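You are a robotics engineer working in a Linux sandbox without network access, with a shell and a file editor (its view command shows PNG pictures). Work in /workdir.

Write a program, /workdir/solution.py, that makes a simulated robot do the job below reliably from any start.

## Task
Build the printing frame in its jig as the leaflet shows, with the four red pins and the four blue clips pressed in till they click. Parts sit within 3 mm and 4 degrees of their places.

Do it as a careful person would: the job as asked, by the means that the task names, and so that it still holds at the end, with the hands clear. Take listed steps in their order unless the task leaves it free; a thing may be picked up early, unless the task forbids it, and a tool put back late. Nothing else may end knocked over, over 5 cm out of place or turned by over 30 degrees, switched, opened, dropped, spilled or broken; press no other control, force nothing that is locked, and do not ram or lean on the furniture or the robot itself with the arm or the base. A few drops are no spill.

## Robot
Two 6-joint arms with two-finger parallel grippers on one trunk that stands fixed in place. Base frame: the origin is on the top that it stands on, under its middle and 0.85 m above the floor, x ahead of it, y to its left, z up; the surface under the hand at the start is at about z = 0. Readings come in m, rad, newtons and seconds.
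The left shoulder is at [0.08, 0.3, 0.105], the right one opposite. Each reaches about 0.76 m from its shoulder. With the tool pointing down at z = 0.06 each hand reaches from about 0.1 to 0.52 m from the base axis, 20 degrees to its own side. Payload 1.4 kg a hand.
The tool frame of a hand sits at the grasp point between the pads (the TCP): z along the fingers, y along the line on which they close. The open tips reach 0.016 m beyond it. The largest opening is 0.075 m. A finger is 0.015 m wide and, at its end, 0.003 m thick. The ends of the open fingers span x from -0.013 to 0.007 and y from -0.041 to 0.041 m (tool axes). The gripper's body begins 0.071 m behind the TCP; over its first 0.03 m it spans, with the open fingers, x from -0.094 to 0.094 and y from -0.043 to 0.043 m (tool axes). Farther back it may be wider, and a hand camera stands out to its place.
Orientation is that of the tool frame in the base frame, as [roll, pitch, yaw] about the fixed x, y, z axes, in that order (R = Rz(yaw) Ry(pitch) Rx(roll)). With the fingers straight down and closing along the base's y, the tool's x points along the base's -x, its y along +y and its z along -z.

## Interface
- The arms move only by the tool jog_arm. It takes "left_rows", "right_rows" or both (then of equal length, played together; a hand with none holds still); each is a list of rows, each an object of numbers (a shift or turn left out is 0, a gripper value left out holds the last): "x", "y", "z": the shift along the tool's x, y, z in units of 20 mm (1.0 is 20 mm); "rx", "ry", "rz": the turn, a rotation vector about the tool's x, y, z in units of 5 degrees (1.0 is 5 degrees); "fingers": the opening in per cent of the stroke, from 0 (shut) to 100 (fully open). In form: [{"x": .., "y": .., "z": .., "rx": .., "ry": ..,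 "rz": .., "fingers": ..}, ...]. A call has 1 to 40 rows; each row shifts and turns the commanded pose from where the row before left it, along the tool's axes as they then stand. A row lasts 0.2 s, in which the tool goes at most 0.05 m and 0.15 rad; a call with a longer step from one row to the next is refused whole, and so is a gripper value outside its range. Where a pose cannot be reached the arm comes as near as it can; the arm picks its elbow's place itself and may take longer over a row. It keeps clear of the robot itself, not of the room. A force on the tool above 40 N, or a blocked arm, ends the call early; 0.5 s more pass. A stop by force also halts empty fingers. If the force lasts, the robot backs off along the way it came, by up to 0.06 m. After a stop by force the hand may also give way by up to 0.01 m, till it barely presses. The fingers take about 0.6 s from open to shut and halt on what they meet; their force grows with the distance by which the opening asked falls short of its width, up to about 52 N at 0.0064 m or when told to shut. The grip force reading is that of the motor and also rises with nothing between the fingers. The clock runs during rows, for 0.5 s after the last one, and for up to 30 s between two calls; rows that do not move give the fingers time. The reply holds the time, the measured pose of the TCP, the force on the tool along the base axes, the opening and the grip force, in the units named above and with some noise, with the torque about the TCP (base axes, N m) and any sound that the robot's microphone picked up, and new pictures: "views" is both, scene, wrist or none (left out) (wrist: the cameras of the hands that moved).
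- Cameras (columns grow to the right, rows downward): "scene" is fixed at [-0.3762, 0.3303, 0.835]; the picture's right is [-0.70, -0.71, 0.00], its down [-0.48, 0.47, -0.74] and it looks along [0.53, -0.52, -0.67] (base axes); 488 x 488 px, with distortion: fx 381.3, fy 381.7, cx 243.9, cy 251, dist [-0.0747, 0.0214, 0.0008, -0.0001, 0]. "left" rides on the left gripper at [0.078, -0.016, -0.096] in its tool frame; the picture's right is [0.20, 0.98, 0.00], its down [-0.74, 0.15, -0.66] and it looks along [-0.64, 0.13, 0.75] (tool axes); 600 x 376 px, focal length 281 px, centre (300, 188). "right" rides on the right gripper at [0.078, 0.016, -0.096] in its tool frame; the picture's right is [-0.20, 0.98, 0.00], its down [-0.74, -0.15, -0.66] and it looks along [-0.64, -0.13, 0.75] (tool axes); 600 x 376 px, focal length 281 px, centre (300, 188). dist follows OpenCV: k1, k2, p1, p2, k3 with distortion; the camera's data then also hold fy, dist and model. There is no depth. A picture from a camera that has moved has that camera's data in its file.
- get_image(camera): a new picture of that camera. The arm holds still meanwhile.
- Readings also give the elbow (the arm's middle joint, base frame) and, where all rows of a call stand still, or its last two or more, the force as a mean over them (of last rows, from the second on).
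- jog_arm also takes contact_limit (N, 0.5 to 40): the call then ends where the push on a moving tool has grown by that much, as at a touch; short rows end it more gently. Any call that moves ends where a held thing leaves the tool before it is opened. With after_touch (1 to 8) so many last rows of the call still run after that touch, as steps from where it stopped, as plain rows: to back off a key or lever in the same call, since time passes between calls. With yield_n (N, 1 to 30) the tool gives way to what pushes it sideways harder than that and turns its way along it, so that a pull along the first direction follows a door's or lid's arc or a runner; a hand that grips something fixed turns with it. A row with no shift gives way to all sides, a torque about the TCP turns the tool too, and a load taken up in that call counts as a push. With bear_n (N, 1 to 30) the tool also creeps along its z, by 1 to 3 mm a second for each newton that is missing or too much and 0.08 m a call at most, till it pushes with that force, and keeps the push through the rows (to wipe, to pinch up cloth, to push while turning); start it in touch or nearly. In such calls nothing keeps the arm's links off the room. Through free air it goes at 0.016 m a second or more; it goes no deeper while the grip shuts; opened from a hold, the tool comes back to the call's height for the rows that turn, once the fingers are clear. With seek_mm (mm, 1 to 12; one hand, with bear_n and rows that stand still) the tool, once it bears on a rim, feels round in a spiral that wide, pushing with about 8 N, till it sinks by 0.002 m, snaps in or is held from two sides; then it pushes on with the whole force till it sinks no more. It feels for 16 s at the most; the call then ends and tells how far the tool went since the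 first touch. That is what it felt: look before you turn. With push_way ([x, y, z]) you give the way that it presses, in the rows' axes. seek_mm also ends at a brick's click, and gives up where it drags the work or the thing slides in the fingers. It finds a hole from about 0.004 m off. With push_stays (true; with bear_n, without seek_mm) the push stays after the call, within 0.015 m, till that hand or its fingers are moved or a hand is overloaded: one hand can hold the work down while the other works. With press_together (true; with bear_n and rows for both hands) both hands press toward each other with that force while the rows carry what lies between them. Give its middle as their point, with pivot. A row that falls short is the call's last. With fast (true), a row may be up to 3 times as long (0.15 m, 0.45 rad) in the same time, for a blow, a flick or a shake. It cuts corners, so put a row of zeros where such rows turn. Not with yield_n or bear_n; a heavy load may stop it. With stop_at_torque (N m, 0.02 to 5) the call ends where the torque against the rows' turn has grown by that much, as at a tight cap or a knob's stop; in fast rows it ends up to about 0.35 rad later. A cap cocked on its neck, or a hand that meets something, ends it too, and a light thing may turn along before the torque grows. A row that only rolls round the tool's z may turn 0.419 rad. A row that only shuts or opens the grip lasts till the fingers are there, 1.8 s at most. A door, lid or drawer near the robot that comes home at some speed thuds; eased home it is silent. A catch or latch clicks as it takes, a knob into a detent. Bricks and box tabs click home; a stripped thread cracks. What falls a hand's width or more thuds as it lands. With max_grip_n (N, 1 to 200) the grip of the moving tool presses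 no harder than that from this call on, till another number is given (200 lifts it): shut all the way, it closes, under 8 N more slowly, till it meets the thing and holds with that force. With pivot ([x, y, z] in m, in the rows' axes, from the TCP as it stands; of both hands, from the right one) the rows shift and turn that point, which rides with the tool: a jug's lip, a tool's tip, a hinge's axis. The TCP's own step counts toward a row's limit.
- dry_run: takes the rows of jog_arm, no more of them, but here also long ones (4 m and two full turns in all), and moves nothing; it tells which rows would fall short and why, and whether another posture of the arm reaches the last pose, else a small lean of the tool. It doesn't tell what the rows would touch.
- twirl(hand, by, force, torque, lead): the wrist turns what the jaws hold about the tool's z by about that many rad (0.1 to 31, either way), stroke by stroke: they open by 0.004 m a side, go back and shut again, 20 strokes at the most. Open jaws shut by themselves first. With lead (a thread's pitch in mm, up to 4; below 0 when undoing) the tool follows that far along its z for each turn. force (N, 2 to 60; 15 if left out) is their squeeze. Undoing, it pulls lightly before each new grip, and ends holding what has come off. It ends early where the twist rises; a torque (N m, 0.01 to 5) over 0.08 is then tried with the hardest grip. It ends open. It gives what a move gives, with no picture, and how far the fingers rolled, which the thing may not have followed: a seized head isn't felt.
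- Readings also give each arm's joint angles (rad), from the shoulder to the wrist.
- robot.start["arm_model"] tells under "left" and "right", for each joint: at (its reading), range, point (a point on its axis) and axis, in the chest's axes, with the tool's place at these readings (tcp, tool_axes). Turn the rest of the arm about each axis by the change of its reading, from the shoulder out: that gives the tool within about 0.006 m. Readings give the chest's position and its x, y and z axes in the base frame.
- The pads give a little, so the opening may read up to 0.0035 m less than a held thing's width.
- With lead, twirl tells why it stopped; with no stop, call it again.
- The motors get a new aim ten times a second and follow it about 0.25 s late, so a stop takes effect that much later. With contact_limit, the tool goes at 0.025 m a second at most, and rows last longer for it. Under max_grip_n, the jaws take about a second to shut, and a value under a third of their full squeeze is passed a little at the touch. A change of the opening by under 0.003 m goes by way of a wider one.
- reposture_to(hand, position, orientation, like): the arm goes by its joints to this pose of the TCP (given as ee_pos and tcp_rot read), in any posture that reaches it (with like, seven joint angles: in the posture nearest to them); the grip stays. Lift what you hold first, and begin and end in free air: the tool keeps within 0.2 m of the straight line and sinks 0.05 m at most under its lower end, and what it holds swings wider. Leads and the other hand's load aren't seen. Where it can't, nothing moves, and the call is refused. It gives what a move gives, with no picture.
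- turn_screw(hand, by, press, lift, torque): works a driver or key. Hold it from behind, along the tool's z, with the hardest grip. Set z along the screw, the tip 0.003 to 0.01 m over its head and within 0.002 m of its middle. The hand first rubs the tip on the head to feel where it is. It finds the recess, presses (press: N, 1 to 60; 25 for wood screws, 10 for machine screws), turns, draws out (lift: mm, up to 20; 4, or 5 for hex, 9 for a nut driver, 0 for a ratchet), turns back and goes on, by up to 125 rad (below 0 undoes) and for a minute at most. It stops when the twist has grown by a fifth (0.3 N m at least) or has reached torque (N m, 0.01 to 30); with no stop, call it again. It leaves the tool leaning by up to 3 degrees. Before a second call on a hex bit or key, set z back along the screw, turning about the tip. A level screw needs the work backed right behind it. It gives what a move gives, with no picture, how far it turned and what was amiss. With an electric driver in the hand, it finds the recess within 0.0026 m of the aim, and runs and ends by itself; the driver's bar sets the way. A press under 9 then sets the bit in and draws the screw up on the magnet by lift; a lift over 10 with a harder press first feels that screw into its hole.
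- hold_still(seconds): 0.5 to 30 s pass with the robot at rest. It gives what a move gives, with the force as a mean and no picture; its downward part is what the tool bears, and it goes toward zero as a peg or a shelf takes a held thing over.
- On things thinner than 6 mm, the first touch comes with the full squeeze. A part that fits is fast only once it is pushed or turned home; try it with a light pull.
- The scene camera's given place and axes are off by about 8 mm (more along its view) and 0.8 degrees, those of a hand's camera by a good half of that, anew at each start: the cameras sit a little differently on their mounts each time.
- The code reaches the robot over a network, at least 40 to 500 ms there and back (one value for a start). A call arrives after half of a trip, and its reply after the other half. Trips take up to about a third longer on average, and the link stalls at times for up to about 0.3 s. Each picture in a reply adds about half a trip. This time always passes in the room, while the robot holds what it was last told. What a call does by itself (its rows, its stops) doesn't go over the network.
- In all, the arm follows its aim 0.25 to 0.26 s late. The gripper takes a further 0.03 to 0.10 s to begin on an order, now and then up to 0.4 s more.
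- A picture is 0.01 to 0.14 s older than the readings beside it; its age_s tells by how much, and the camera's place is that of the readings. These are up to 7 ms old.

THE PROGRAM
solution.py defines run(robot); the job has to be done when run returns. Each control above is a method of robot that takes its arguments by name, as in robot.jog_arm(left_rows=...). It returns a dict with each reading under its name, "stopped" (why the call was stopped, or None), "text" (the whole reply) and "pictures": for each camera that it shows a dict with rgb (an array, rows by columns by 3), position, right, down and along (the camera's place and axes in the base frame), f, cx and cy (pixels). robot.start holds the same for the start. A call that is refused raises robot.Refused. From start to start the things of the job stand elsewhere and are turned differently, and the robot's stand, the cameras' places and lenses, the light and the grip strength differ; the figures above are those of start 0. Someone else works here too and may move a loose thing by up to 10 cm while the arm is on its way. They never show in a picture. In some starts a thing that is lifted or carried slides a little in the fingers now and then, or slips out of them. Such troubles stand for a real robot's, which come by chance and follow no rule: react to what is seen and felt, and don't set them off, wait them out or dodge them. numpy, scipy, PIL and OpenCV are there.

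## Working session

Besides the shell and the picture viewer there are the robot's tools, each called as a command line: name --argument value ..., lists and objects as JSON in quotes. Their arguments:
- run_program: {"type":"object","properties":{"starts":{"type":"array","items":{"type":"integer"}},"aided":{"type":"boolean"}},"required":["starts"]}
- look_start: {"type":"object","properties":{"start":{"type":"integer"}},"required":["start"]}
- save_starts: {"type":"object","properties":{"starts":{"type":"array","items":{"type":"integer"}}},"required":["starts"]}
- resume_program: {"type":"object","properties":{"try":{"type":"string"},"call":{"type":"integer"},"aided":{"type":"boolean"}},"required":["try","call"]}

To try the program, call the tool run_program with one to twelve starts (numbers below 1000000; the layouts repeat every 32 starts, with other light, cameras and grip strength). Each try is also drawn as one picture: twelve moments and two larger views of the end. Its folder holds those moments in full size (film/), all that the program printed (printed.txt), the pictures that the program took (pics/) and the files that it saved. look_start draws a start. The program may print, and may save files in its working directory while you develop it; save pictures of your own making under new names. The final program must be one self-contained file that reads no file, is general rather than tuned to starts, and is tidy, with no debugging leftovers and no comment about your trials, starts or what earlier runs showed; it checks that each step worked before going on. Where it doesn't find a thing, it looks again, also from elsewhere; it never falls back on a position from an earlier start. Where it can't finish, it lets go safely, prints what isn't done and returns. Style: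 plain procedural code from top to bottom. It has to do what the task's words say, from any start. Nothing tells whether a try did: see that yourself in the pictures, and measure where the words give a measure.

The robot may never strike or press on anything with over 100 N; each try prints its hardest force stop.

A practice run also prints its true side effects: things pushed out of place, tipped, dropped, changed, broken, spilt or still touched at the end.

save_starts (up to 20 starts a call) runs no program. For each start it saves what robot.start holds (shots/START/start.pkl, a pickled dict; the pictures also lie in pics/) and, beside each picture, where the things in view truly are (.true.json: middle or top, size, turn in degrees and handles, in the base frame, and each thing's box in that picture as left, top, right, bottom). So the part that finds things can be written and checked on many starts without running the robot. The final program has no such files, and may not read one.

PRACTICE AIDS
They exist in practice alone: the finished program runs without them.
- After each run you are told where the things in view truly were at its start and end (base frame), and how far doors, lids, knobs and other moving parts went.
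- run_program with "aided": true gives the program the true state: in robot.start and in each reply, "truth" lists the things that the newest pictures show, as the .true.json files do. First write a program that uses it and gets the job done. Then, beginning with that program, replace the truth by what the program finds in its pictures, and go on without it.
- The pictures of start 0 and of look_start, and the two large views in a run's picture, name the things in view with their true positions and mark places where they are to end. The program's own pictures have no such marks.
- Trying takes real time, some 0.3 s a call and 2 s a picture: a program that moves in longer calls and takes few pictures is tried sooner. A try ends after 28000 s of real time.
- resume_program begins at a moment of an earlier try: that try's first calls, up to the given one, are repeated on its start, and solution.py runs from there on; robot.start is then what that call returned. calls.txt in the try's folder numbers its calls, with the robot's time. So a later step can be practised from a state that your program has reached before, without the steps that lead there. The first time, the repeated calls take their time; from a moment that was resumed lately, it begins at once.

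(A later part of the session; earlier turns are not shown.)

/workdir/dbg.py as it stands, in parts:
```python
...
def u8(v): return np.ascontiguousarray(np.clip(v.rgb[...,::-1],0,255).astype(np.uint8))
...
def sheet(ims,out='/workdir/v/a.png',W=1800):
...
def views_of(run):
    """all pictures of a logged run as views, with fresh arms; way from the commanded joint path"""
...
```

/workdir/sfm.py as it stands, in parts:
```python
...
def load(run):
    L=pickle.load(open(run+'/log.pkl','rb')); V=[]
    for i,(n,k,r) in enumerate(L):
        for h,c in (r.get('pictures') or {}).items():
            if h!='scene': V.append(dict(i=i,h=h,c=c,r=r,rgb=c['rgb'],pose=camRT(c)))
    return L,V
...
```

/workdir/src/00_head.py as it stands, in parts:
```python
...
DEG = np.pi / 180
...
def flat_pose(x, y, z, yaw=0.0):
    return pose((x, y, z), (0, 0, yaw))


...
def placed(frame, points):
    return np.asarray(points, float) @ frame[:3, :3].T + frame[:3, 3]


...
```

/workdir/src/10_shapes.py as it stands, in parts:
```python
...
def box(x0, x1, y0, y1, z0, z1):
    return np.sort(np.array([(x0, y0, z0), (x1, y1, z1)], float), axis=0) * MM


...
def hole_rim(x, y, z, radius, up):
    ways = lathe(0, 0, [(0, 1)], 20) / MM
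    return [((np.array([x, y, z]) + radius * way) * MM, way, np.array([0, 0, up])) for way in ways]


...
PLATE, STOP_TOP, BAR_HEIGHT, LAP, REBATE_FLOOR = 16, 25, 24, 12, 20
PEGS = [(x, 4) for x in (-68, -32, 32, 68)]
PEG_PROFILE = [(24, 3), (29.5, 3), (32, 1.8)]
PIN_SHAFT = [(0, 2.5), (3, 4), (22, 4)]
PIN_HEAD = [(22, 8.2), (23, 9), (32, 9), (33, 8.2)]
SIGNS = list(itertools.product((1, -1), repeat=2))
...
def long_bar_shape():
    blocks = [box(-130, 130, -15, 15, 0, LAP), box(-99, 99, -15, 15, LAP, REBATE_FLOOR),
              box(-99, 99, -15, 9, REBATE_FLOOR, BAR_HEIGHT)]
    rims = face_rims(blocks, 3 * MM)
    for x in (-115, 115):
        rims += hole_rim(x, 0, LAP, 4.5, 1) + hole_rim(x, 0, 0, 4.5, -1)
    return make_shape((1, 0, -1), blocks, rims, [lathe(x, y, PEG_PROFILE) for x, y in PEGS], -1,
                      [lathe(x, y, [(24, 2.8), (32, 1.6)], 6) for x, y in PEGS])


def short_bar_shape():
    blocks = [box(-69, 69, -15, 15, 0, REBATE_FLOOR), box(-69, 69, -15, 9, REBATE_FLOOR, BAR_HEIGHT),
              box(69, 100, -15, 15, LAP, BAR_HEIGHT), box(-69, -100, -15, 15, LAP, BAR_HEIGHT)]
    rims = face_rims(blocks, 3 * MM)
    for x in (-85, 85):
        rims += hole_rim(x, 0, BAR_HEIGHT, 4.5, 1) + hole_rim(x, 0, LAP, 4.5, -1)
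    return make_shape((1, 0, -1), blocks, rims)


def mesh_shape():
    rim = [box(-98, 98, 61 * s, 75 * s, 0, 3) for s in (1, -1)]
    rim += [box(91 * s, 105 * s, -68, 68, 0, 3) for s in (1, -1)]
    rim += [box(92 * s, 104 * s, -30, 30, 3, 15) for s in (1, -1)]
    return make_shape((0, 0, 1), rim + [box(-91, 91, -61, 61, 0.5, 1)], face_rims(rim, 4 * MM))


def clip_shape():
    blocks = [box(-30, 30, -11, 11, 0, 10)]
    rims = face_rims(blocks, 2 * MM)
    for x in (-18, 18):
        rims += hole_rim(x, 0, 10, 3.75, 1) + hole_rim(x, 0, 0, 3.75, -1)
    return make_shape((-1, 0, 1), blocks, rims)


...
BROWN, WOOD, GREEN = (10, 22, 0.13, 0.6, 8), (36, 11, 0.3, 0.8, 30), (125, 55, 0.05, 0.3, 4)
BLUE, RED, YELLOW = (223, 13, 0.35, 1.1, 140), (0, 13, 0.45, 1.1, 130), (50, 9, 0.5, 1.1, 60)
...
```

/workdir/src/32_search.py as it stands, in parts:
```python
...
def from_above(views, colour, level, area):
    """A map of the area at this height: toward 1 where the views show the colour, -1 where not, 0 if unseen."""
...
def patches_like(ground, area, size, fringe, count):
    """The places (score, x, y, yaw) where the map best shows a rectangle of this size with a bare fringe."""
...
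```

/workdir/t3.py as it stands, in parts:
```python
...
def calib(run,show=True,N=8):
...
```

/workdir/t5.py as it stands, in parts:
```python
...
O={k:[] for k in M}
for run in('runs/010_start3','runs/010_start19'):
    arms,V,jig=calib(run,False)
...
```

```bash
cd /workdir && cat src/35_looking.py x1.py devrun.py dbg.py build.py t3.py t4.py
```

```text
# ---------------------------------------------------------------- looking

def camera_on(arm, errors):
    return nudged(arm.mount, errors[MOUNT])


def aim_view(arm, view):
    """Gives a view the poses that follow from the arm's calibration as it now stands."""
    view.tool = true_tool(arm, arm.errors, view.readings, view.way)
    view.camera = view.tool @ camera_on(arm, arm.errors)
    return view


def look(arm):
    """The picture that came with the last move, or else a new one."""
    if arm.picture is None:
        send(arm, [], picture=True)
    picture, arm.picture = arm.picture, None
    hand = [walls_of(points) for points in finger_parts(arm.gap) + [box_corners(HAND_BODY[0])]]
    view = aim_view(arm, SimpleNamespace(
        rgb=picture["rgb"], focal=picture["f"], centre=np.array([picture["cx"], picture["cy"]]) - 0.5, keyed={},
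        readings=arm.readings, way=arm.way, hand=hand, hand_doubt=1.5 * MM))
    grey = np.median(view.rgb[cv2.erode(1 - unblocked(view), np.ones((41, 41))) > 0.9] + 3.0, axis=0)
    view.rgb = np.float32(view.rgb * np.clip(grey.mean() / grey, 0.85, 1.15))
    return view


def viewpoints(arm, target, distances, above_centre=0.3):
    """Reachable tool poses that show the target above the fingers, their angles and the sight's slant."""
    slants = [(0, 0)] + [(slant * DEG, side) for slant in (15, 30, 45, 58) for side in np.arange(12) * np.pi / 6]
    grid = np.array([(*s, spin, d) for s in slants for spin in np.arange(18) * np.pi / 9 for d in distances])
    slant, side, spin, distance = grid.T
    sight = Rotation.from_euler("ZYZ", np.c_[side, np.pi - slant, spin])
    cameras = np.tile(np.eye(4), (len(grid), 1, 1))
    cameras[:, :3, :3] = (sight * Rotation.from_rotvec((-above_centre, 0, 0))).as_matrix()
    cameras[:, :3, 3] = target - sight.apply((0, 0, 1)) * distance[:, None]
    tools = cameras @ inverse(camera_on(arm, arm.errors))
    angles = angles_for(arm, tools)
    corners = bulk(arm)
    good = (joint_room(arm, angles) > 0.06) & (lowest(tools, corners) > CLEAR_HEIGHT) & in_free_air(tools, corners)
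    good &= (np.abs(angles[:, 4] - np.pi / 2) < 0.8) & (tools[:, 2, 2] < -0.4)
    return tools[good], angles[good], slant[good]


def in_free_air(tools, corners):
    """Whether the hand keeps off the robot's trunk and feet and stays short of what stands behind the work."""
    points = np.einsum("...ab,kb->...ka", tools[..., :3, :3], corners) + tools[..., None, :3, 3]
    x, y, z = np.moveaxis(points, -1, 0)
    return ((np.hypot(x, y) > 0.15) & (np.hypot(x - FOOT[0], np.abs(y) - FOOT[1]) > 0.1) & (x < 0.53)).all(-1)


def look_at(arm, target, distance, avoid=()):
    """Looks at a point from as steeply above as the arm can, and from elsewhere than the views to avoid."""
    tools, angles, slant = viewpoints(arm, target, distance * np.array([1, 1.2, 1.5, 2]))
    if not len(tools):
        return None
    eyes = (tools @ camera_on(arm, arm.errors))[:, :3, 3]
    cost = slant + 2 * np.log(length(eyes - target)) + 0.1 * length(angles - angles_of(arm))
    for view in avoid:
        cost += 1.5 * np.exp(-(length(eyes - view.camera[:3, 3]) / (0.4 * distance)) ** 2)
    travel(arm, tools[cost.argmin()], opening=0 if arm.load is None else None, picture=True)
    return look(arm)


# ---------------------------------------------------------------- calibration on the jig

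def camera_slopes(arm, view):
    """How the view's camera moves, in its own axes, for one spread of each error."""
    def camera(errors):
        return true_tool(arm, errors, view.readings, view.way) @ camera_on(arm, errors)
    here = camera(arm.errors)
    return np.array([between(here, camera(arm.errors + step)) for step in np.diag(ERROR_SPREAD) * 0.01]).T / 0.01


def carried_over(frame):
    """Turns a small step in the axes of a pose's parent into the same step in the pose's axes."""
    back = frame[:3, :3].T
    return np.block([[back, back @ np.cross(frame[:3, 3], np.eye(3))], [np.zeros((3, 3)), back]])


def adjust(arm, jig, jig_doubt):
    """Fits the arm's errors, and the jig's place on the table, to all the arm's sightings of the jig."""
    noise = np.diag(np.array([0.3, 0.3, 0.3, 1.2, 1.2, 1.2]) ** 2) * 1e-6
    for _ in range(3):
        information = np.eye(33)
        pull = np.r_[(USUAL_ERRORS - arm.errors) / ERROR_SPREAD, 0, 0, 0]
        for view, seen, certainty in arm.sightings:
            expected = inverse(aim_view(arm, view).camera) @ jig.pose
            carry = carried_over(expected)
            slope = np.c_[-carry @ camera_slopes(arm, view), np.eye(6)[:, [0, 1, 5]] * jig_doubt]
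            weight = np.linalg.inv(np.linalg.inv(certainty / 4 + np.eye(6)) + carry @ noise @ carry.T)
            misfit = between(expected, seen)
            if len(arm.sightings) > 3:
                weight /= 1 + misfit @ weight @ misfit / 40
            information += slope.T @ weight @ slope
            pull += slope.T @ weight @ misfit
        step = np.linalg.solve(information, pull)
        arm.errors = arm.errors + step[:30] * ERROR_SPREAD
        jig.pose = nudged(jig.pose, np.eye(6)[:, [0, 1, 5]] @ (step[30:] * jig_doubt))
    arm.doubt = np.linalg.inv(information)[:30, :30]


def plate_guesses(views, count):
    area = np.array([(0.02, -0.65), (0.62, 0.35)])
    found = patches_like(from_above(views, BROWN, PLATE * MM, area), area, (0.29, 0.23), 12 * MM, count)
    return [flat_pose(x, y, 0, yaw) for score, x, y, yaw in found if score > 0.2]


def sight_jig(view, guess):
    """The jig's pose in a view of an arm that may still be far off, or None."""
    doubt, best = np.array([0.015, 0.015, 0.015, 0.06, 0.06, 0.08]), None
    starts = [guess] + [nudged(g, (0, 0, 0, 0, 0, np.pi * (g[:3, 0] @ guess[:3, 0] < 0))) for g in plate_guesses([view], 1)]
    for start, reach in itertools.product(starts, (0, 12, 30)):
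        rough = fit(SHAPES["plate"], [view], start, doubt, reach).pose if reach else start
        seen = fit(SHAPES["jig"], [view], rough, doubt, 8)
        if best is None or seen.hits > best.hits:
            best = seen
        if best.quality > 0.8:
            break
    return best if best.quality > 0.6 and best.hits > 90 else None
def run(robot):
    robot=Rec(robot); V={}
    try:
        t=truth(robot.start,'mesh panel board')[0]; jig=SimpleNamespace(pose=flat_pose(.312,t['centre'][1]-.295,0,90*DEG),shape=SHAPES['jig'])
        arms=[new_arm(robot,n) for n in('right','left')]
        park(arms[1])
        for arm in arms:
            look_at(arm,np.array([.31,-.2 if arm.side<0 else jig.pose[1,3],0]),.36)
            tools,angles,slant=viewpoints(arm,jig.pose[:3,3],(.24,.28,.32,.37),.2); ok=slant<50*DEG; tools,angles=tools[ok],angles[ok]
            W=np.array([1,1,1,2,2,.7]); ch=[angles_of(arm)]; ii=[]
            for k in range(7):
                d=np.min([length((angles-c)*W) for c in ch],0); ii.append(d.argmax()); ch.append(angles[ii[-1]])
            for i in sorted(ii,key=lambda i:angles[i,5]): travel(arm,tools[i],picture=True,opening=STROKE if i in ii[:2] else 0)
            P=[(.5,-.1),(.5,-.32),(.27,-.35),(.3,-.52),(.52,-.55),(.35,-.7),(.12,-.58)] if arm.side<0 else [(.2,0),(.48,0),(.48,.22),(.25,.15),(.25,.33)]
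            for p in P: look_at(arm,np.array([*p,0]),.28)
            if arm.side<0: park(arm)
    finally: robot.save()
"""dev helpers appended to the built program"""
import pickle,time,sys
np.set_printoptions(precision=4,suppress=True,linewidth=200)
class Rec:
    def __init__(s,robot): s.r=robot; s.start=robot.start; s.Refused=robot.Refused; s.log=[('start',{},robot.start)]
    def __getattr__(s,n):
        if n in('r','log') or n.startswith('__'): raise AttributeError(n)
        def f(**k):
            r=getattr(s.r,n)(**k); s.log.append((n,k,r)); return r
        return f
    def __getstate__(s): return {}
    def save(s): pickle.dump(s.log,open('log.pkl','wb'))
def truth(reply,name): return [t for t in reply.get('truth',[]) if name in t['name']]
import glob,pickle,sys,cv2,numpy as np
np.set_printoptions(precision=4,suppress=True,linewidth=170)
for _f in sorted(glob.glob('/workdir/src/[0-8]*.py')): exec(compile(open(_f).read(),_f,'exec'))
def u8(v): return np.ascontiguousarray(np.clip(v.rgb[...,::-1],0,255).astype(np.uint8))
def draw(view,items,others=(),s=3,crop=True,pad=25):
    im=cv2.resize(u8(view),None,fx=s,fy=s,interpolation=cv2.INTER_CUBIC); A=[]
    for shape,T in items:
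        p,n,k=visible_edges(view,shape,T,others)
        if not len(p): continue
        px,_=project(view,placed(T,p)); m,t,_=find_edges(view,px,n,k,2); A.append(px)
        for a,mm,tt in zip(px,m,t):
            c=(0,255,0) if tt>.5 and abs(mm)<.9 else (255,0,255) if tt>.5 else (255,255,0)
            cv2.circle(im,tuple(((a+.5)*s*16-8).astype(int)),20,c,-1,cv2.LINE_AA,4)
    if crop and A:
        A=np.vstack(A); lo=np.maximum(A.min(0)-pad,0).astype(int)*s; hi=(A.max(0)+pad).astype(int)*s; im=im[lo[1]:hi[1],lo[0]:hi[0]]
    return im
def sheet(ims,out='/workdir/v/a.png',W=1800):
    rows=[[]];w=0
    for i in ims:
        i=i[:,:W]
        if w+i.shape[1]>W: rows.append([]);w=0
        rows[-1].append(i);w+=i.shape[1]
    R=[]
    for r in rows:
        H=max(i.shape[0] for i in r); a=np.hstack([cv2.copyMakeBorder(i,0,H-i.shape[0],0,0,0) for i in r]); R.append(cv2.copyMakeBorder(a,0,2,0,W-a.shape[1],0))
    cv2.imwrite(out,np.vstack(R))
class Replay:
    class Refused(Exception): pass
    def __init__(s,run): s.log=pickle.load(open(run+'/log.pkl','rb')); s.start=s.log[0][2]; s.i=0
    def jog_arm(s,**k):
        s.i+=1; return s.log[s.i][2]
def views_of(run):
    """all pictures of a logged run as views, with fresh arms; way from the commanded joint path"""
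    rb=Replay(run); arms={n:new_arm(rb,n) for n in('left','right')}; V=[]; lag=[]
    cmd={n:links(a,a.readings)[-1] for n,a in arms.items()}; qa={n:a.readings.copy() for n,a in arms.items()}
    for i,(nm,k,r) in enumerate(rb.log[1:],1):
        for n,a in arms.items():
            if n+'_rows' not in k: continue
            for w in k[n+'_rows']:
                cmd[n]=cmd[n]@pose([w.get(c,0)*.02 for c in 'xyz'],[w.get(c,0)*5*DEG for c in('rx','ry','rz')]); q=plain_joints(a,cmd[n])
                a.way=np.where(abs(q-qa[n])>1e-4,np.sign(q-qa[n]),a.way); qa[n]=q
            take_readings(a,r); lag.append((n,a.way.copy(),qa[n]-a.readings,a.readings.copy(),i))
            if n in (r.get('pictures') or {}):
                v=look(a); v.arm=a; v.i=i; v.reply=r; v.name=n; V.append(v)
    return arms,V,lag
import glob,sys
s='\n\n'.join(open(f).read().rstrip()+'\n' for f in sorted(glob.glob('/workdir/src/[0-8]*.py')))
for f in sys.argv[1:]: s+='\n\n'+open(f).read()
open('/workdir/solution.py','w').write(s); compile(s,'solution.py','exec')
from dbg import *
import time
def calib(run,show=True,N=8):
  arms,V,lag=views_of(run); jig=None
  for n in('right','left'):
    arm=arms[n]; vs=[v for v in V if v.name==n][:N]; t=time.time()
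    if jig is None: jig=SimpleNamespace(pose=plate_guesses(vs[:3],1)[0],shape=SHAPES['jig']); jd=np.array([.05,.05,.2])
    else: jd=np.zeros(3); arm.errors[AT_FOOT][3:5]=arms['right'].errors[AT_FOOT][3:5]*[-1,1]
    o=[]
    for v in vs:
        s=sight_jig(aim_view(arm,v),jig.pose)
        if s is None: o.append('X'); continue
        o.append('%.2f/%d'%(s.quality,s.hits)); v.seen=s
        arm.sightings.append((v,inverse(v.camera)@s.pose,s.information)); adjust(arm,jig,jd)
    R=np.array([between(inverse(aim_view(arm,v).camera)@jig.pose,s) for v,s,c in arm.sightings])*1000
    if show:
        print(run[5:],n,*o,'%.1fs'%(time.time()-t)); print('   res',np.sqrt((R**2).mean(0)).round(2),'jig',jig.pose[:2,3],round(yaw_of(jig.pose)/DEG,2))
        e=arm.errors*1000; sd=np.sqrt(np.diag(arm.doubt))*ERROR_SPREAD*1000; print('  ',*[e[s].round(1) for s in(AT_FOOT,ZERO,MOUNT)],'sd',sd[MOUNT][:3].round(1),sd[ZERO].round())
  for v in V: aim_view(v.arm,v)
  return arms,V,jig
if __name__=='__main__':
  for run in sys.argv[1:]: calib(run)
from t3 import *
for run in sys.argv[1:]:
    arms,V,jig=calib(run,False); print(run,jig.pose[:2,3])
    for k in KINDS:
        t=time.time(); P=find_parts(V,k,[]); print(k,'%.1fs'%(time.time()-t))
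        for p in P[:KINDS[k].count+2]: print('   ',(middle(p)*1000).round(1),round(yaw_of(p.pose)/DEG),round(tilt_of(p.pose)/DEG),'s%.2f q%.2f'%(p.score,p.quality),*p.fits)
```

View /workdir/start0/pics/000_scene.png

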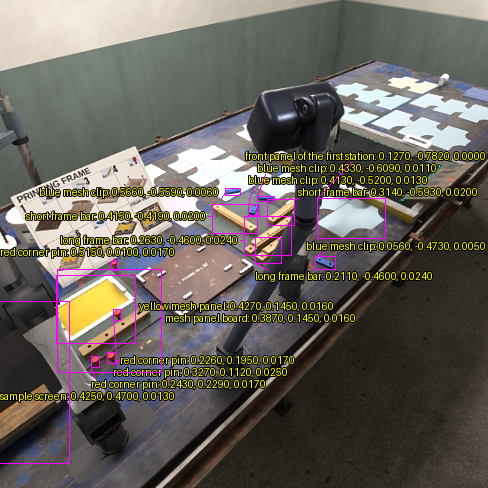

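```bash
cd /workdir && ls v runs shots/0 shots/0/pics; cat lay2.py; python3 - <<'E'
import json
d=json.load(open('shots/0/pics/000_scene.true.json'))
for t in (d if isinstance(d,list) else d.get('things',d)): print(t)
E
```

```text
runs:
002_start1
004_start0
005_start0
006_start0
006_start1
006_start2
007_start0
008_start0
009_start0
010_start17
010_start19
010_start3
010_start6

shots/0:
pics
start.pkl

shots/0/pics:
000_left.json
000_left.png
000_left.true.json
000_right.json
000_right.png
000_right.true.json
000_scene.json
000_scene.png
000_scene.true.json

v:
a.png
b.png
import json,pickle,numpy as np,collections
import cv2
ims=[]
col={'long frame bar':(60,150,220),'short frame bar':(100,200,240),'yellow mesh panel':(0,255,255),'red corner pin':(0,0,255),'blue mesh clip':(255,80,0),'mesh panel board':(90,120,90),'frame bar board':(90,120,90),'frame jig':(60,60,130),'sample screen':(50,50,50),'printing frame leaflet':(200,200,200),'small squeegee':(0,100,150)}
S=280
for i in range(32):
    im=np.full((240,400,3),255,np.uint8)
    P=lambda x,y:(int((0.55-y)*S),int((0.75-x)*S))
    t=json.load(open(f'shots/{i}/pics/000_scene.true.json'))['things']
    s=pickle.load(open(f'shots/{i}/start.pkl','rb'))
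    for x in t:
        if 'size' not in x: continue
        c=np.array(x['centre'][:2]);a=np.radians(x['yaw']);u=np.array([np.cos(a),np.sin(a)]);v=np.array([-u[1],u[0]])
        pts=np.array([P(*(c+u*p*x['size'][0]/2+v*q*x['size'][1]/2)) for p,q in((1,1),(1,-1),(-1,-1),(-1,1))])
        if 'board' in x['name'] or 'sample' in x['name']: cv2.polylines(im,[pts],True,col[x['name']])
        else: cv2.fillPoly(im,[pts],col[x['name']])
    for h,y in(('left',.3),('right',-.3)):
        cv2.circle(im,P(.06,y),10,(0,0,0),1); cv2.drawMarker(im,P(*s[h+'_ee_pos'][:2]),(0,0,0),0,8)
    cv2.circle(im,P(0,0),10,(0,0,0),1)
    cv2.putText(im,str(i),(5,20),0,.6,(0,0,0)); cv2.rectangle(im,(0,0),(399,239),(0,0,0))
    ims.append(im)
    print(i,s['pictures']['scene']['position'],s['pictures']['scene']['f'],s['pictures']['left']['f'],s['pictures']['right']['f'],s['left_ee_pos'],s['right_ee_pos'])
cv2.imwrite('v/a.png',np.vstack([np.hstack(ims[r*4:r*4+4]) for r in range(8)]))
{'name': 'long frame bar', 'centre': [0.211, -0.46, 0.024], 'size': [0.26, 0.03, 0.032], 'yaw': -90.0, 'tilt': 0, 'foot_top_z': [0.008, 0.04], 'box': [255, 237, 281, 263]}
{'name': 'short frame bar', 'centre': [0.314, -0.593, 0.02], 'size': [0.2, 0.03, 0.024], 'yaw': 93.0, 'tilt': 0, 'foot_top_z': [0.008, 0.032], 'box': [267, 199, 294, 225]}
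{'name': 'long frame bar', 'centre': [0.263, -0.46, 0.024], 'size': [0.26, 0.03, 0.032], 'yaw': 90.0, 'tilt': 0, 'foot_top_z': [0.008, 0.04], 'box': [244, 216, 291, 255]}
{'name': 'short frame bar', 'centre': [0.415, -0.419, 0.02], 'size': [0.2, 0.03, 0.024], 'yaw': 0.0, 'tilt': 0, 'foot_top_z': [0.008, 0.032], 'box': [212, 204, 257, 233]}
{'name': 'yellow mesh panel', 'centre': [0.427, 0.145, 0.016], 'size': [0.21, 0.15, 0.015], 'yaw': -90.0, 'tilt': 0, 'foot_top_z': [0.008, 0.023], 'box': [56, 275, 135, 343]}
{'name': 'red corner pin', 'centre': [0.515, 0.01, 0.017], 'size': [0.018, 0.018, 0.033], 'yaw': -23.0, 'tilt': 0, 'foot_top_z': [0.0, 0.033], 'box': [111, 261, 117, 270]}
{'name': 'blue mesh clip', 'centre': [0.056, -0.473, 0.005], 'size': [0.06, 0.022, 0.01], 'yaw': 9.0, 'tilt': 0, 'foot_top_z': [0.0, 0.01], 'box': [315, 256, 335, 269]}
{'name': 'red corner pin', 'centre': [0.226, 0.195, 0.017], 'size': [0.018, 0.018, 0.033], 'yaw': 17.0, 'tilt': 0, 'foot_top_z': [0.0, 0.033], 'box': [107, 352, 116, 363]}
{'name': 'blue mesh clip', 'centre': [0.566, -0.559, 0.006], 'size': [0.06, 0.022, 0.01], 'yaw': 61.0, 'tilt': 0, 'foot_top_z': [0.001, 0.011], 'box': [225, 188, 240, 195]}
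{'name': 'red corner pin', 'centre': [0.327, 0.112, 0.025], 'size': [0.018, 0.018, 0.033], 'yaw': 28.0, 'tilt': 0, 'foot_top_z': [0.008, 0.041], 'box': [113, 309, 121, 320]}
{'name': 'blue mesh clip', 'centre': [0.413, -0.52, 0.013], 'size': [0.06, 0.022, 0.01], 'yaw': -63.0, 'tilt': 0, 'foot_top_z': [0.008, 0.018], 'box': [248, 204, 259, 215]}
{'name': 'red corner pin', 'centre': [0.243, 0.229, 0.017], 'size': [0.018, 0.018, 0.033], 'yaw': -179.0, 'tilt': 0, 'foot_top_z': [0.0, 0.033], 'box': [91, 356, 99, 367]}
{'name': 'blue mesh clip', 'centre': [0.433, -0.609, 0.011], 'size': [0.06, 0.022, 0.01], 'yaw': -122.0, 'tilt': 10, 'foot_top_z': [0.0, 0.021], 'box': [257, 196, 274, 201]}
{'name': 'mesh panel board', 'centre': [0.387, 0.145, 0.016], 'size': [0.24, 0.27, 0.032], 'yaw': -90.0, 'tilt': 0, 'foot_top_z': [0.0, 0.032], 'box': [58, 269, 161, 372]}
{'name': 'front panel of the first station', 'centre': [0.127, -0.782, 0.0], 'corners': [[0.202, -0.63, 0.0], [0.088, -0.624, 0.0], [0.084, -0.925, 0.0], [0.19, -0.949, 0.0]], 'top_z': 0.0, 'own_corners': [[0.088, -0.624, 0.0], [0.084, -0.925, 0.0], [0.19, -0.949, 0.0], [0.202, -0.63, 0.0]], 'lies_open': 1.0, 'box': [317, 198, 385, 238]}
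{'name': 'sample screen', 'centre': [0.425, 0.47, 0.013], 'size': [0.36, 0.44, 0.025], 'yaw': -90.0, 'tilt': 0, 'foot_top_z': [0.0, 0.027], 'box': [-15, 301, 69, 463]}
```

```bash
cd /workdir && python3 lay2.py >/dev/null && python3 - <<'E'
import pickle,cv2,numpy as np,sys
sys.path.insert(0,'.')
from dbg import *
arms,V,lag=views_of('runs/009_start0')
print(len(V))
cv2.imwrite('v/b.png',np.vstack([np.hstack([u8(V[i]) for i in r]) for r in ((0,3,9),(10,11,12),(16,23,25))]))
E
```

```text
20Traceback (most recent call last):
  File "<stdin>", line 6, in <module>
IndexError: list index out of range
```

View /workdir/v/a.png

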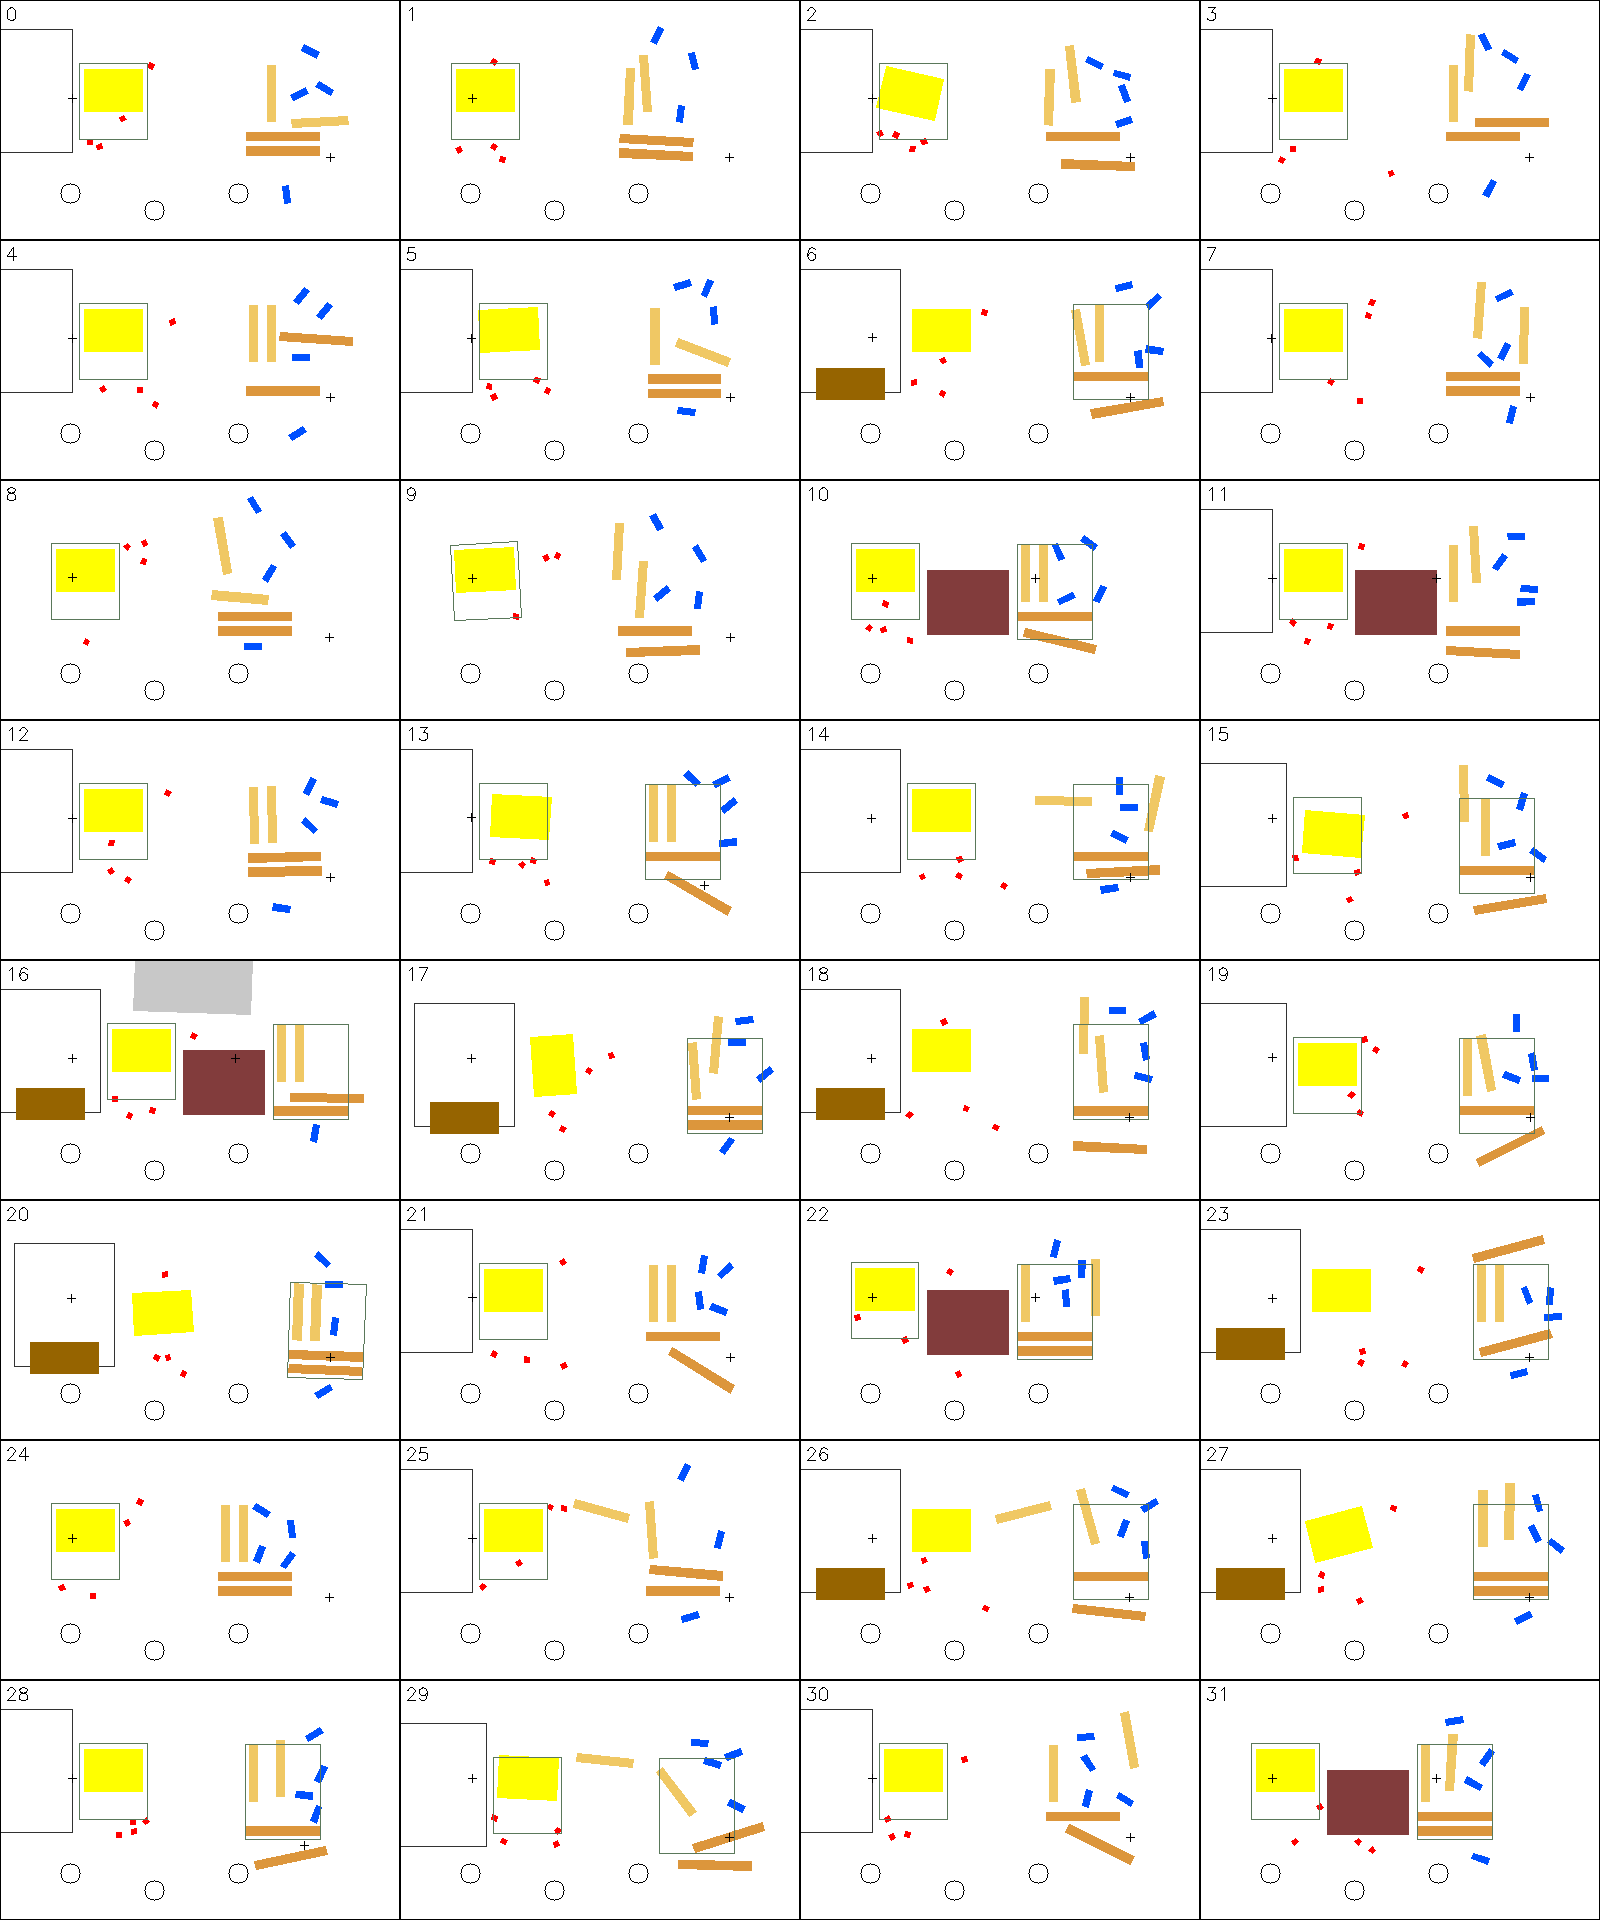

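View /workdir/v/b.png

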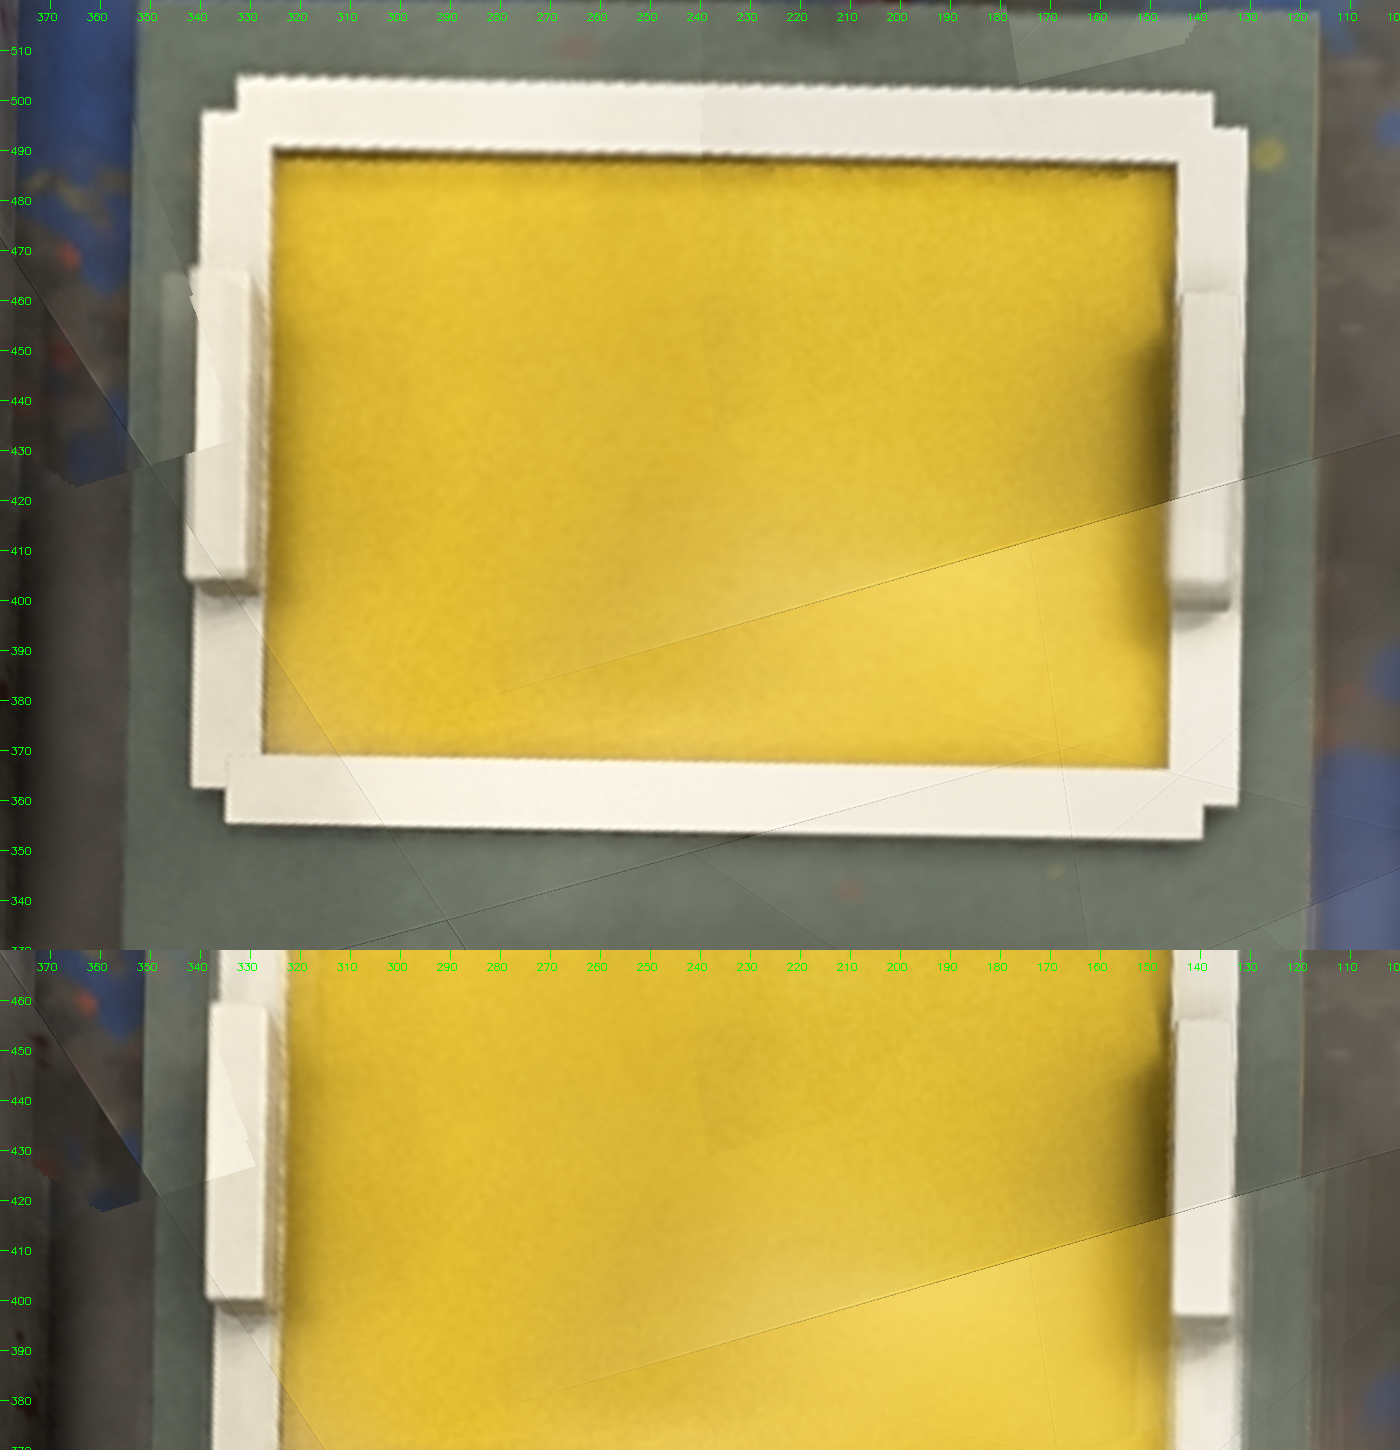

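```bash
cd /workdir && export OMP_NUM_THREADS=1 && python3 - <<'E'
import re
p='src/10_shapes.py'; s=open(p).read()
s=s.replace("PEGS = [(x, 4) for","PEGS = [(x, 3.4) for")
s=s.replace("PIN_SHAFT = [(0, 2.5), (3, 4), (22, 4)]","PIN_SHAFT = [(0, 2.1), (4, 3.9), (22, 3.9)]")
s=s.replace("PIN_HEAD = [(22, 8.2), (23, 9), (32, 9), (33, 8.2)]","PIN_HEAD = [(22, 8.2), (23, 8.9), (32, 8.9), (33, 8.2)]")
s=s.replace("box(-99, 99, -15, 15, LAP, REBATE_FLOOR)","box(-99.4, 99.4, -15, 15, LAP, REBATE_FLOOR)").replace("box(-99, 99, -15, 9, REBATE_FLOOR","box(-99.4, 99.4, -15, 8, REBATE_FLOOR")
s=s.replace("box(-69, 69, -15, 15, 0, REBATE_FLOOR), box(-69, 69, -15, 9, REBATE_FLOOR, BAR_HEIGHT),","box(-69.4, 69.4, -15, 15, 0, REBATE_FLOOR), box(-69.4, 69.4, -15, 8, REBATE_FLOOR, BAR_HEIGHT),")
s=s.replace("box(69, 100, -15, 15, LAP, BAR_HEIGHT), box(-69, -100,","box(69.4, 100, -15, 15, LAP, BAR_HEIGHT), box(-69.4, -100,")
s=s.replace("61 * s, 75 * s, 0, 3)","61 * s, 75 * s, 0, 4)").replace("-68, 68, 0, 3)","-68, 68, 0, 4)").replace("box(92 * s, 104 * s, -30, 30, 3, 15)","box(91 * s, 105 * s, -29.5, 29.5, 4, 15)")
s=s.replace("hole_rim(x, 0, 10, 3.75, 1) + hole_rim(x, 0, 0, 3.75, -1)","hole_rim(x, 0, 10, 3.5, 1) + hole_rim(x, 0, 0, 3.5, -1)")
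open(p,'w').write(s)
E
cat > t6.py <<'E'
from t3 import *
ims=[]
for run in ['runs/009_start0','runs/010_start3','runs/010_start19']:
    arms,V,jig=calib(run,False)
    g=from_above(V,GREEN,.008,WORK_AREA)
    im=cv2.cvtColor(np.uint8(127+127*g),cv2.COLOR_GRAY2BGR)
    o=np.max([from_above(V,c,.02,WORK_AREA) for c in(WOOD,BLUE,YELLOW)],0)
    g2=np.where(cv2.dilate(o,np.ones((7,7)))>-.5,np.maximum(g,.3),g).astype(np.float32)
    for size in((.34,.27),(.27,.24)):
        for s,x,y,yaw in patches_like(g2,WORK_AREA,size,.01,2):
            print(run,size,round(s,2),x,y,yaw/DEG)
            p=placed(flat_pose(x,y,0,yaw),[(a*size[0]/2,b*size[1]/2,0) for a,b in((1,1),(1,-1),(-1,-1),(-1,1))])[:,:2]
            cv2.polylines(im,[np.int32((p-WORK_AREA[0])/CELL)[:,::-1]],True,(0,0,255) if size[0]>.3 else (0,255,0))
    ims.append(im[::-1,::-1])
    im=np.dstack([from_above(V,c,.02,WORK_AREA) for c in(BLUE,WOOD,RED)]); ims.append(np.uint8(127+127*im)[::-1,::-1])
sheet([np.ascontiguousarray(i) for i in ims],W=1200)
E
python3 t6.py; python3 - <<'E'
import json
for i in (16,):
  for f in ('scene','left','right'):
    for t in json.load(open(f'/workdir/shots/{i}/pics/000_{f}.true.json'))['things']:
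        if 'leaf' in t['name'] or 'jig' in t['name'] or 'ink' in t['name']: print(t)
import glob,collections
C=collections.defaultdict(list)
for f in glob.glob('/workdir/shots/*/pics/*.true.json'):
    for t in json.load(open(f))['things']: C[t['name']].append(t)
for k,v in C.items(): print(k,len(v),v[0].get('size'),v[0].get('centre'),v[0].get('foot_top_z'))
E
```

```text
runs/009_start0 (0.34, 0.27) 0.24 0.6 -0.14750000000000008 0.0
runs/009_start0 (0.34, 0.27) 0.23 0.37500000000000006 -0.41000000000000003 154.28571428571428
runs/009_start0 (0.27, 0.24) 0.25 0.37250000000000005 0.10249999999999992 80.0
runs/009_start0 (0.27, 0.24) 0.22 0.715 -0.16749999999999998 169.99999999999997
runs/010_start3 (0.34, 0.27) 0.46 0.34500000000000003 -0.465 0.0
runs/010_start3 (0.34, 0.27) 0.32 0.40750000000000003 0.15249999999999997 0.0
runs/010_start3 (0.27, 0.24) 0.39 0.37250000000000005 0.12249999999999994 90.0
runs/010_start3 (0.27, 0.24) 0.38 0.29500000000000004 -0.465 90.0
runs/010_start19 (0.34, 0.27) 0.35 0.36000000000000004 0.11499999999999988 0.0
runs/010_start19 (0.34, 0.27) 0.33 0.26 -0.51 102.85714285714286
runs/010_start19 (0.27, 0.24) 0.39 0.3175 0.0824999999999999 90.0
runs/010_start19 (0.27, 0.24) 0.31 0.5025 -0.20750000000000002 0.0
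{'name': 'frame jig', 'centre': [0.312, -0.25, 0.013], 'size': [0.29, 0.23, 0.025], 'yaw': -90.0, 'tilt': 0, 'foot_top_z': [0.0, 0.025], 'box': [168, 221, 271, 295]}
{'name': 'printing frame leaflet', 'centre': [0.659, -0.139, 0.133], 'size': [0.42, 0.193, 0.265], 'yaw': -92.0, 'tilt': 0, 'foot_top_z': [0.0, 0.265], 'box': [53, 138, 194, 263]}
{'name': 'frame jig', 'centre': [0.312, -0.25, 0.013], 'size': [0.29, 0.23, 0.025], 'yaw': -90.0, 'tilt': 0, 'foot_top_z': [0.0, 0.025]}
{'name': 'printing frame leaflet', 'centre': [0.659, -0.139, 0.133], 'size': [0.42, 0.193, 0.265], 'yaw': -92.0, 'tilt': 0, 'foot_top_z': [0.0, 0.265], 'box': [0, 190, 86, 354]}
{'name': 'frame jig', 'centre': [0.312, -0.25, 0.013], 'size': [0.29, 0.23, 0.025], 'yaw': -90.0, 'tilt': 0, 'foot_top_z': [0.0, 0.025], 'box': [97, 0, 564, 163]}
{'name': 'printing frame leaflet', 'centre': [0.659, -0.139, 0.133], 'size': [0.42, 0.193, 0.265], 'yaw': -92.0, 'tilt': 0, 'foot_top_z': [0.0, 0.265], 'box': [284, 181, 600, 376]}
long frame bar 192 [0.26, 0.03, 0.032] [0.313, -0.563, 0.024] [0.008, 0.04]
short frame bar 192 [0.2, 0.03, 0.024] [0.415, -0.355, 0.02] [0.008, 0.032]
yellow mesh panel 96 [0.21, 0.15, 0.015] [0.427, 0.145, 0.016] [0.008, 0.023]
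red corner pin 381 [0.018, 0.018, 0.033] [0.219, 0.219, 0.009] [-0.004, 0.022]
blue mesh clip 369 [0.06, 0.022, 0.01] [0.548, -0.558, 0.006] [0.001, 0.011]
mesh panel board 75 [0.24, 0.27, 0.032] [0.387, 0.145, 0.016] [0.0, 0.032]
front panel of the first station 42 None [0.127, -0.782, 0.0] None
sample screen 75 [0.36, 0.44, 0.025] [0.425, 0.47, 0.013] [0.0, 0.027]
small squeegee 24 [0.24, 0.11, 0.019] [0.237, 0.37, 0.034] [0.0, 0.068]
frame bar board 51 [0.27, 0.34, 0.008] [0.351, -0.56, 0.004] [0.0, 0.008]
middle panel of the first station 15 None [0.29, -0.697, 0.0] None
back panel of the first station 6 None [0.446, -0.701, 0.0] None
frame jig 15 [0.29, 0.23, 0.025] [0.312, -0.15, 0.013] [0.0, 0.025]
printing frame leaflet 3 [0.42, 0.193, 0.265] [0.659, -0.139, 0.133] [0.0, 0.265]
```

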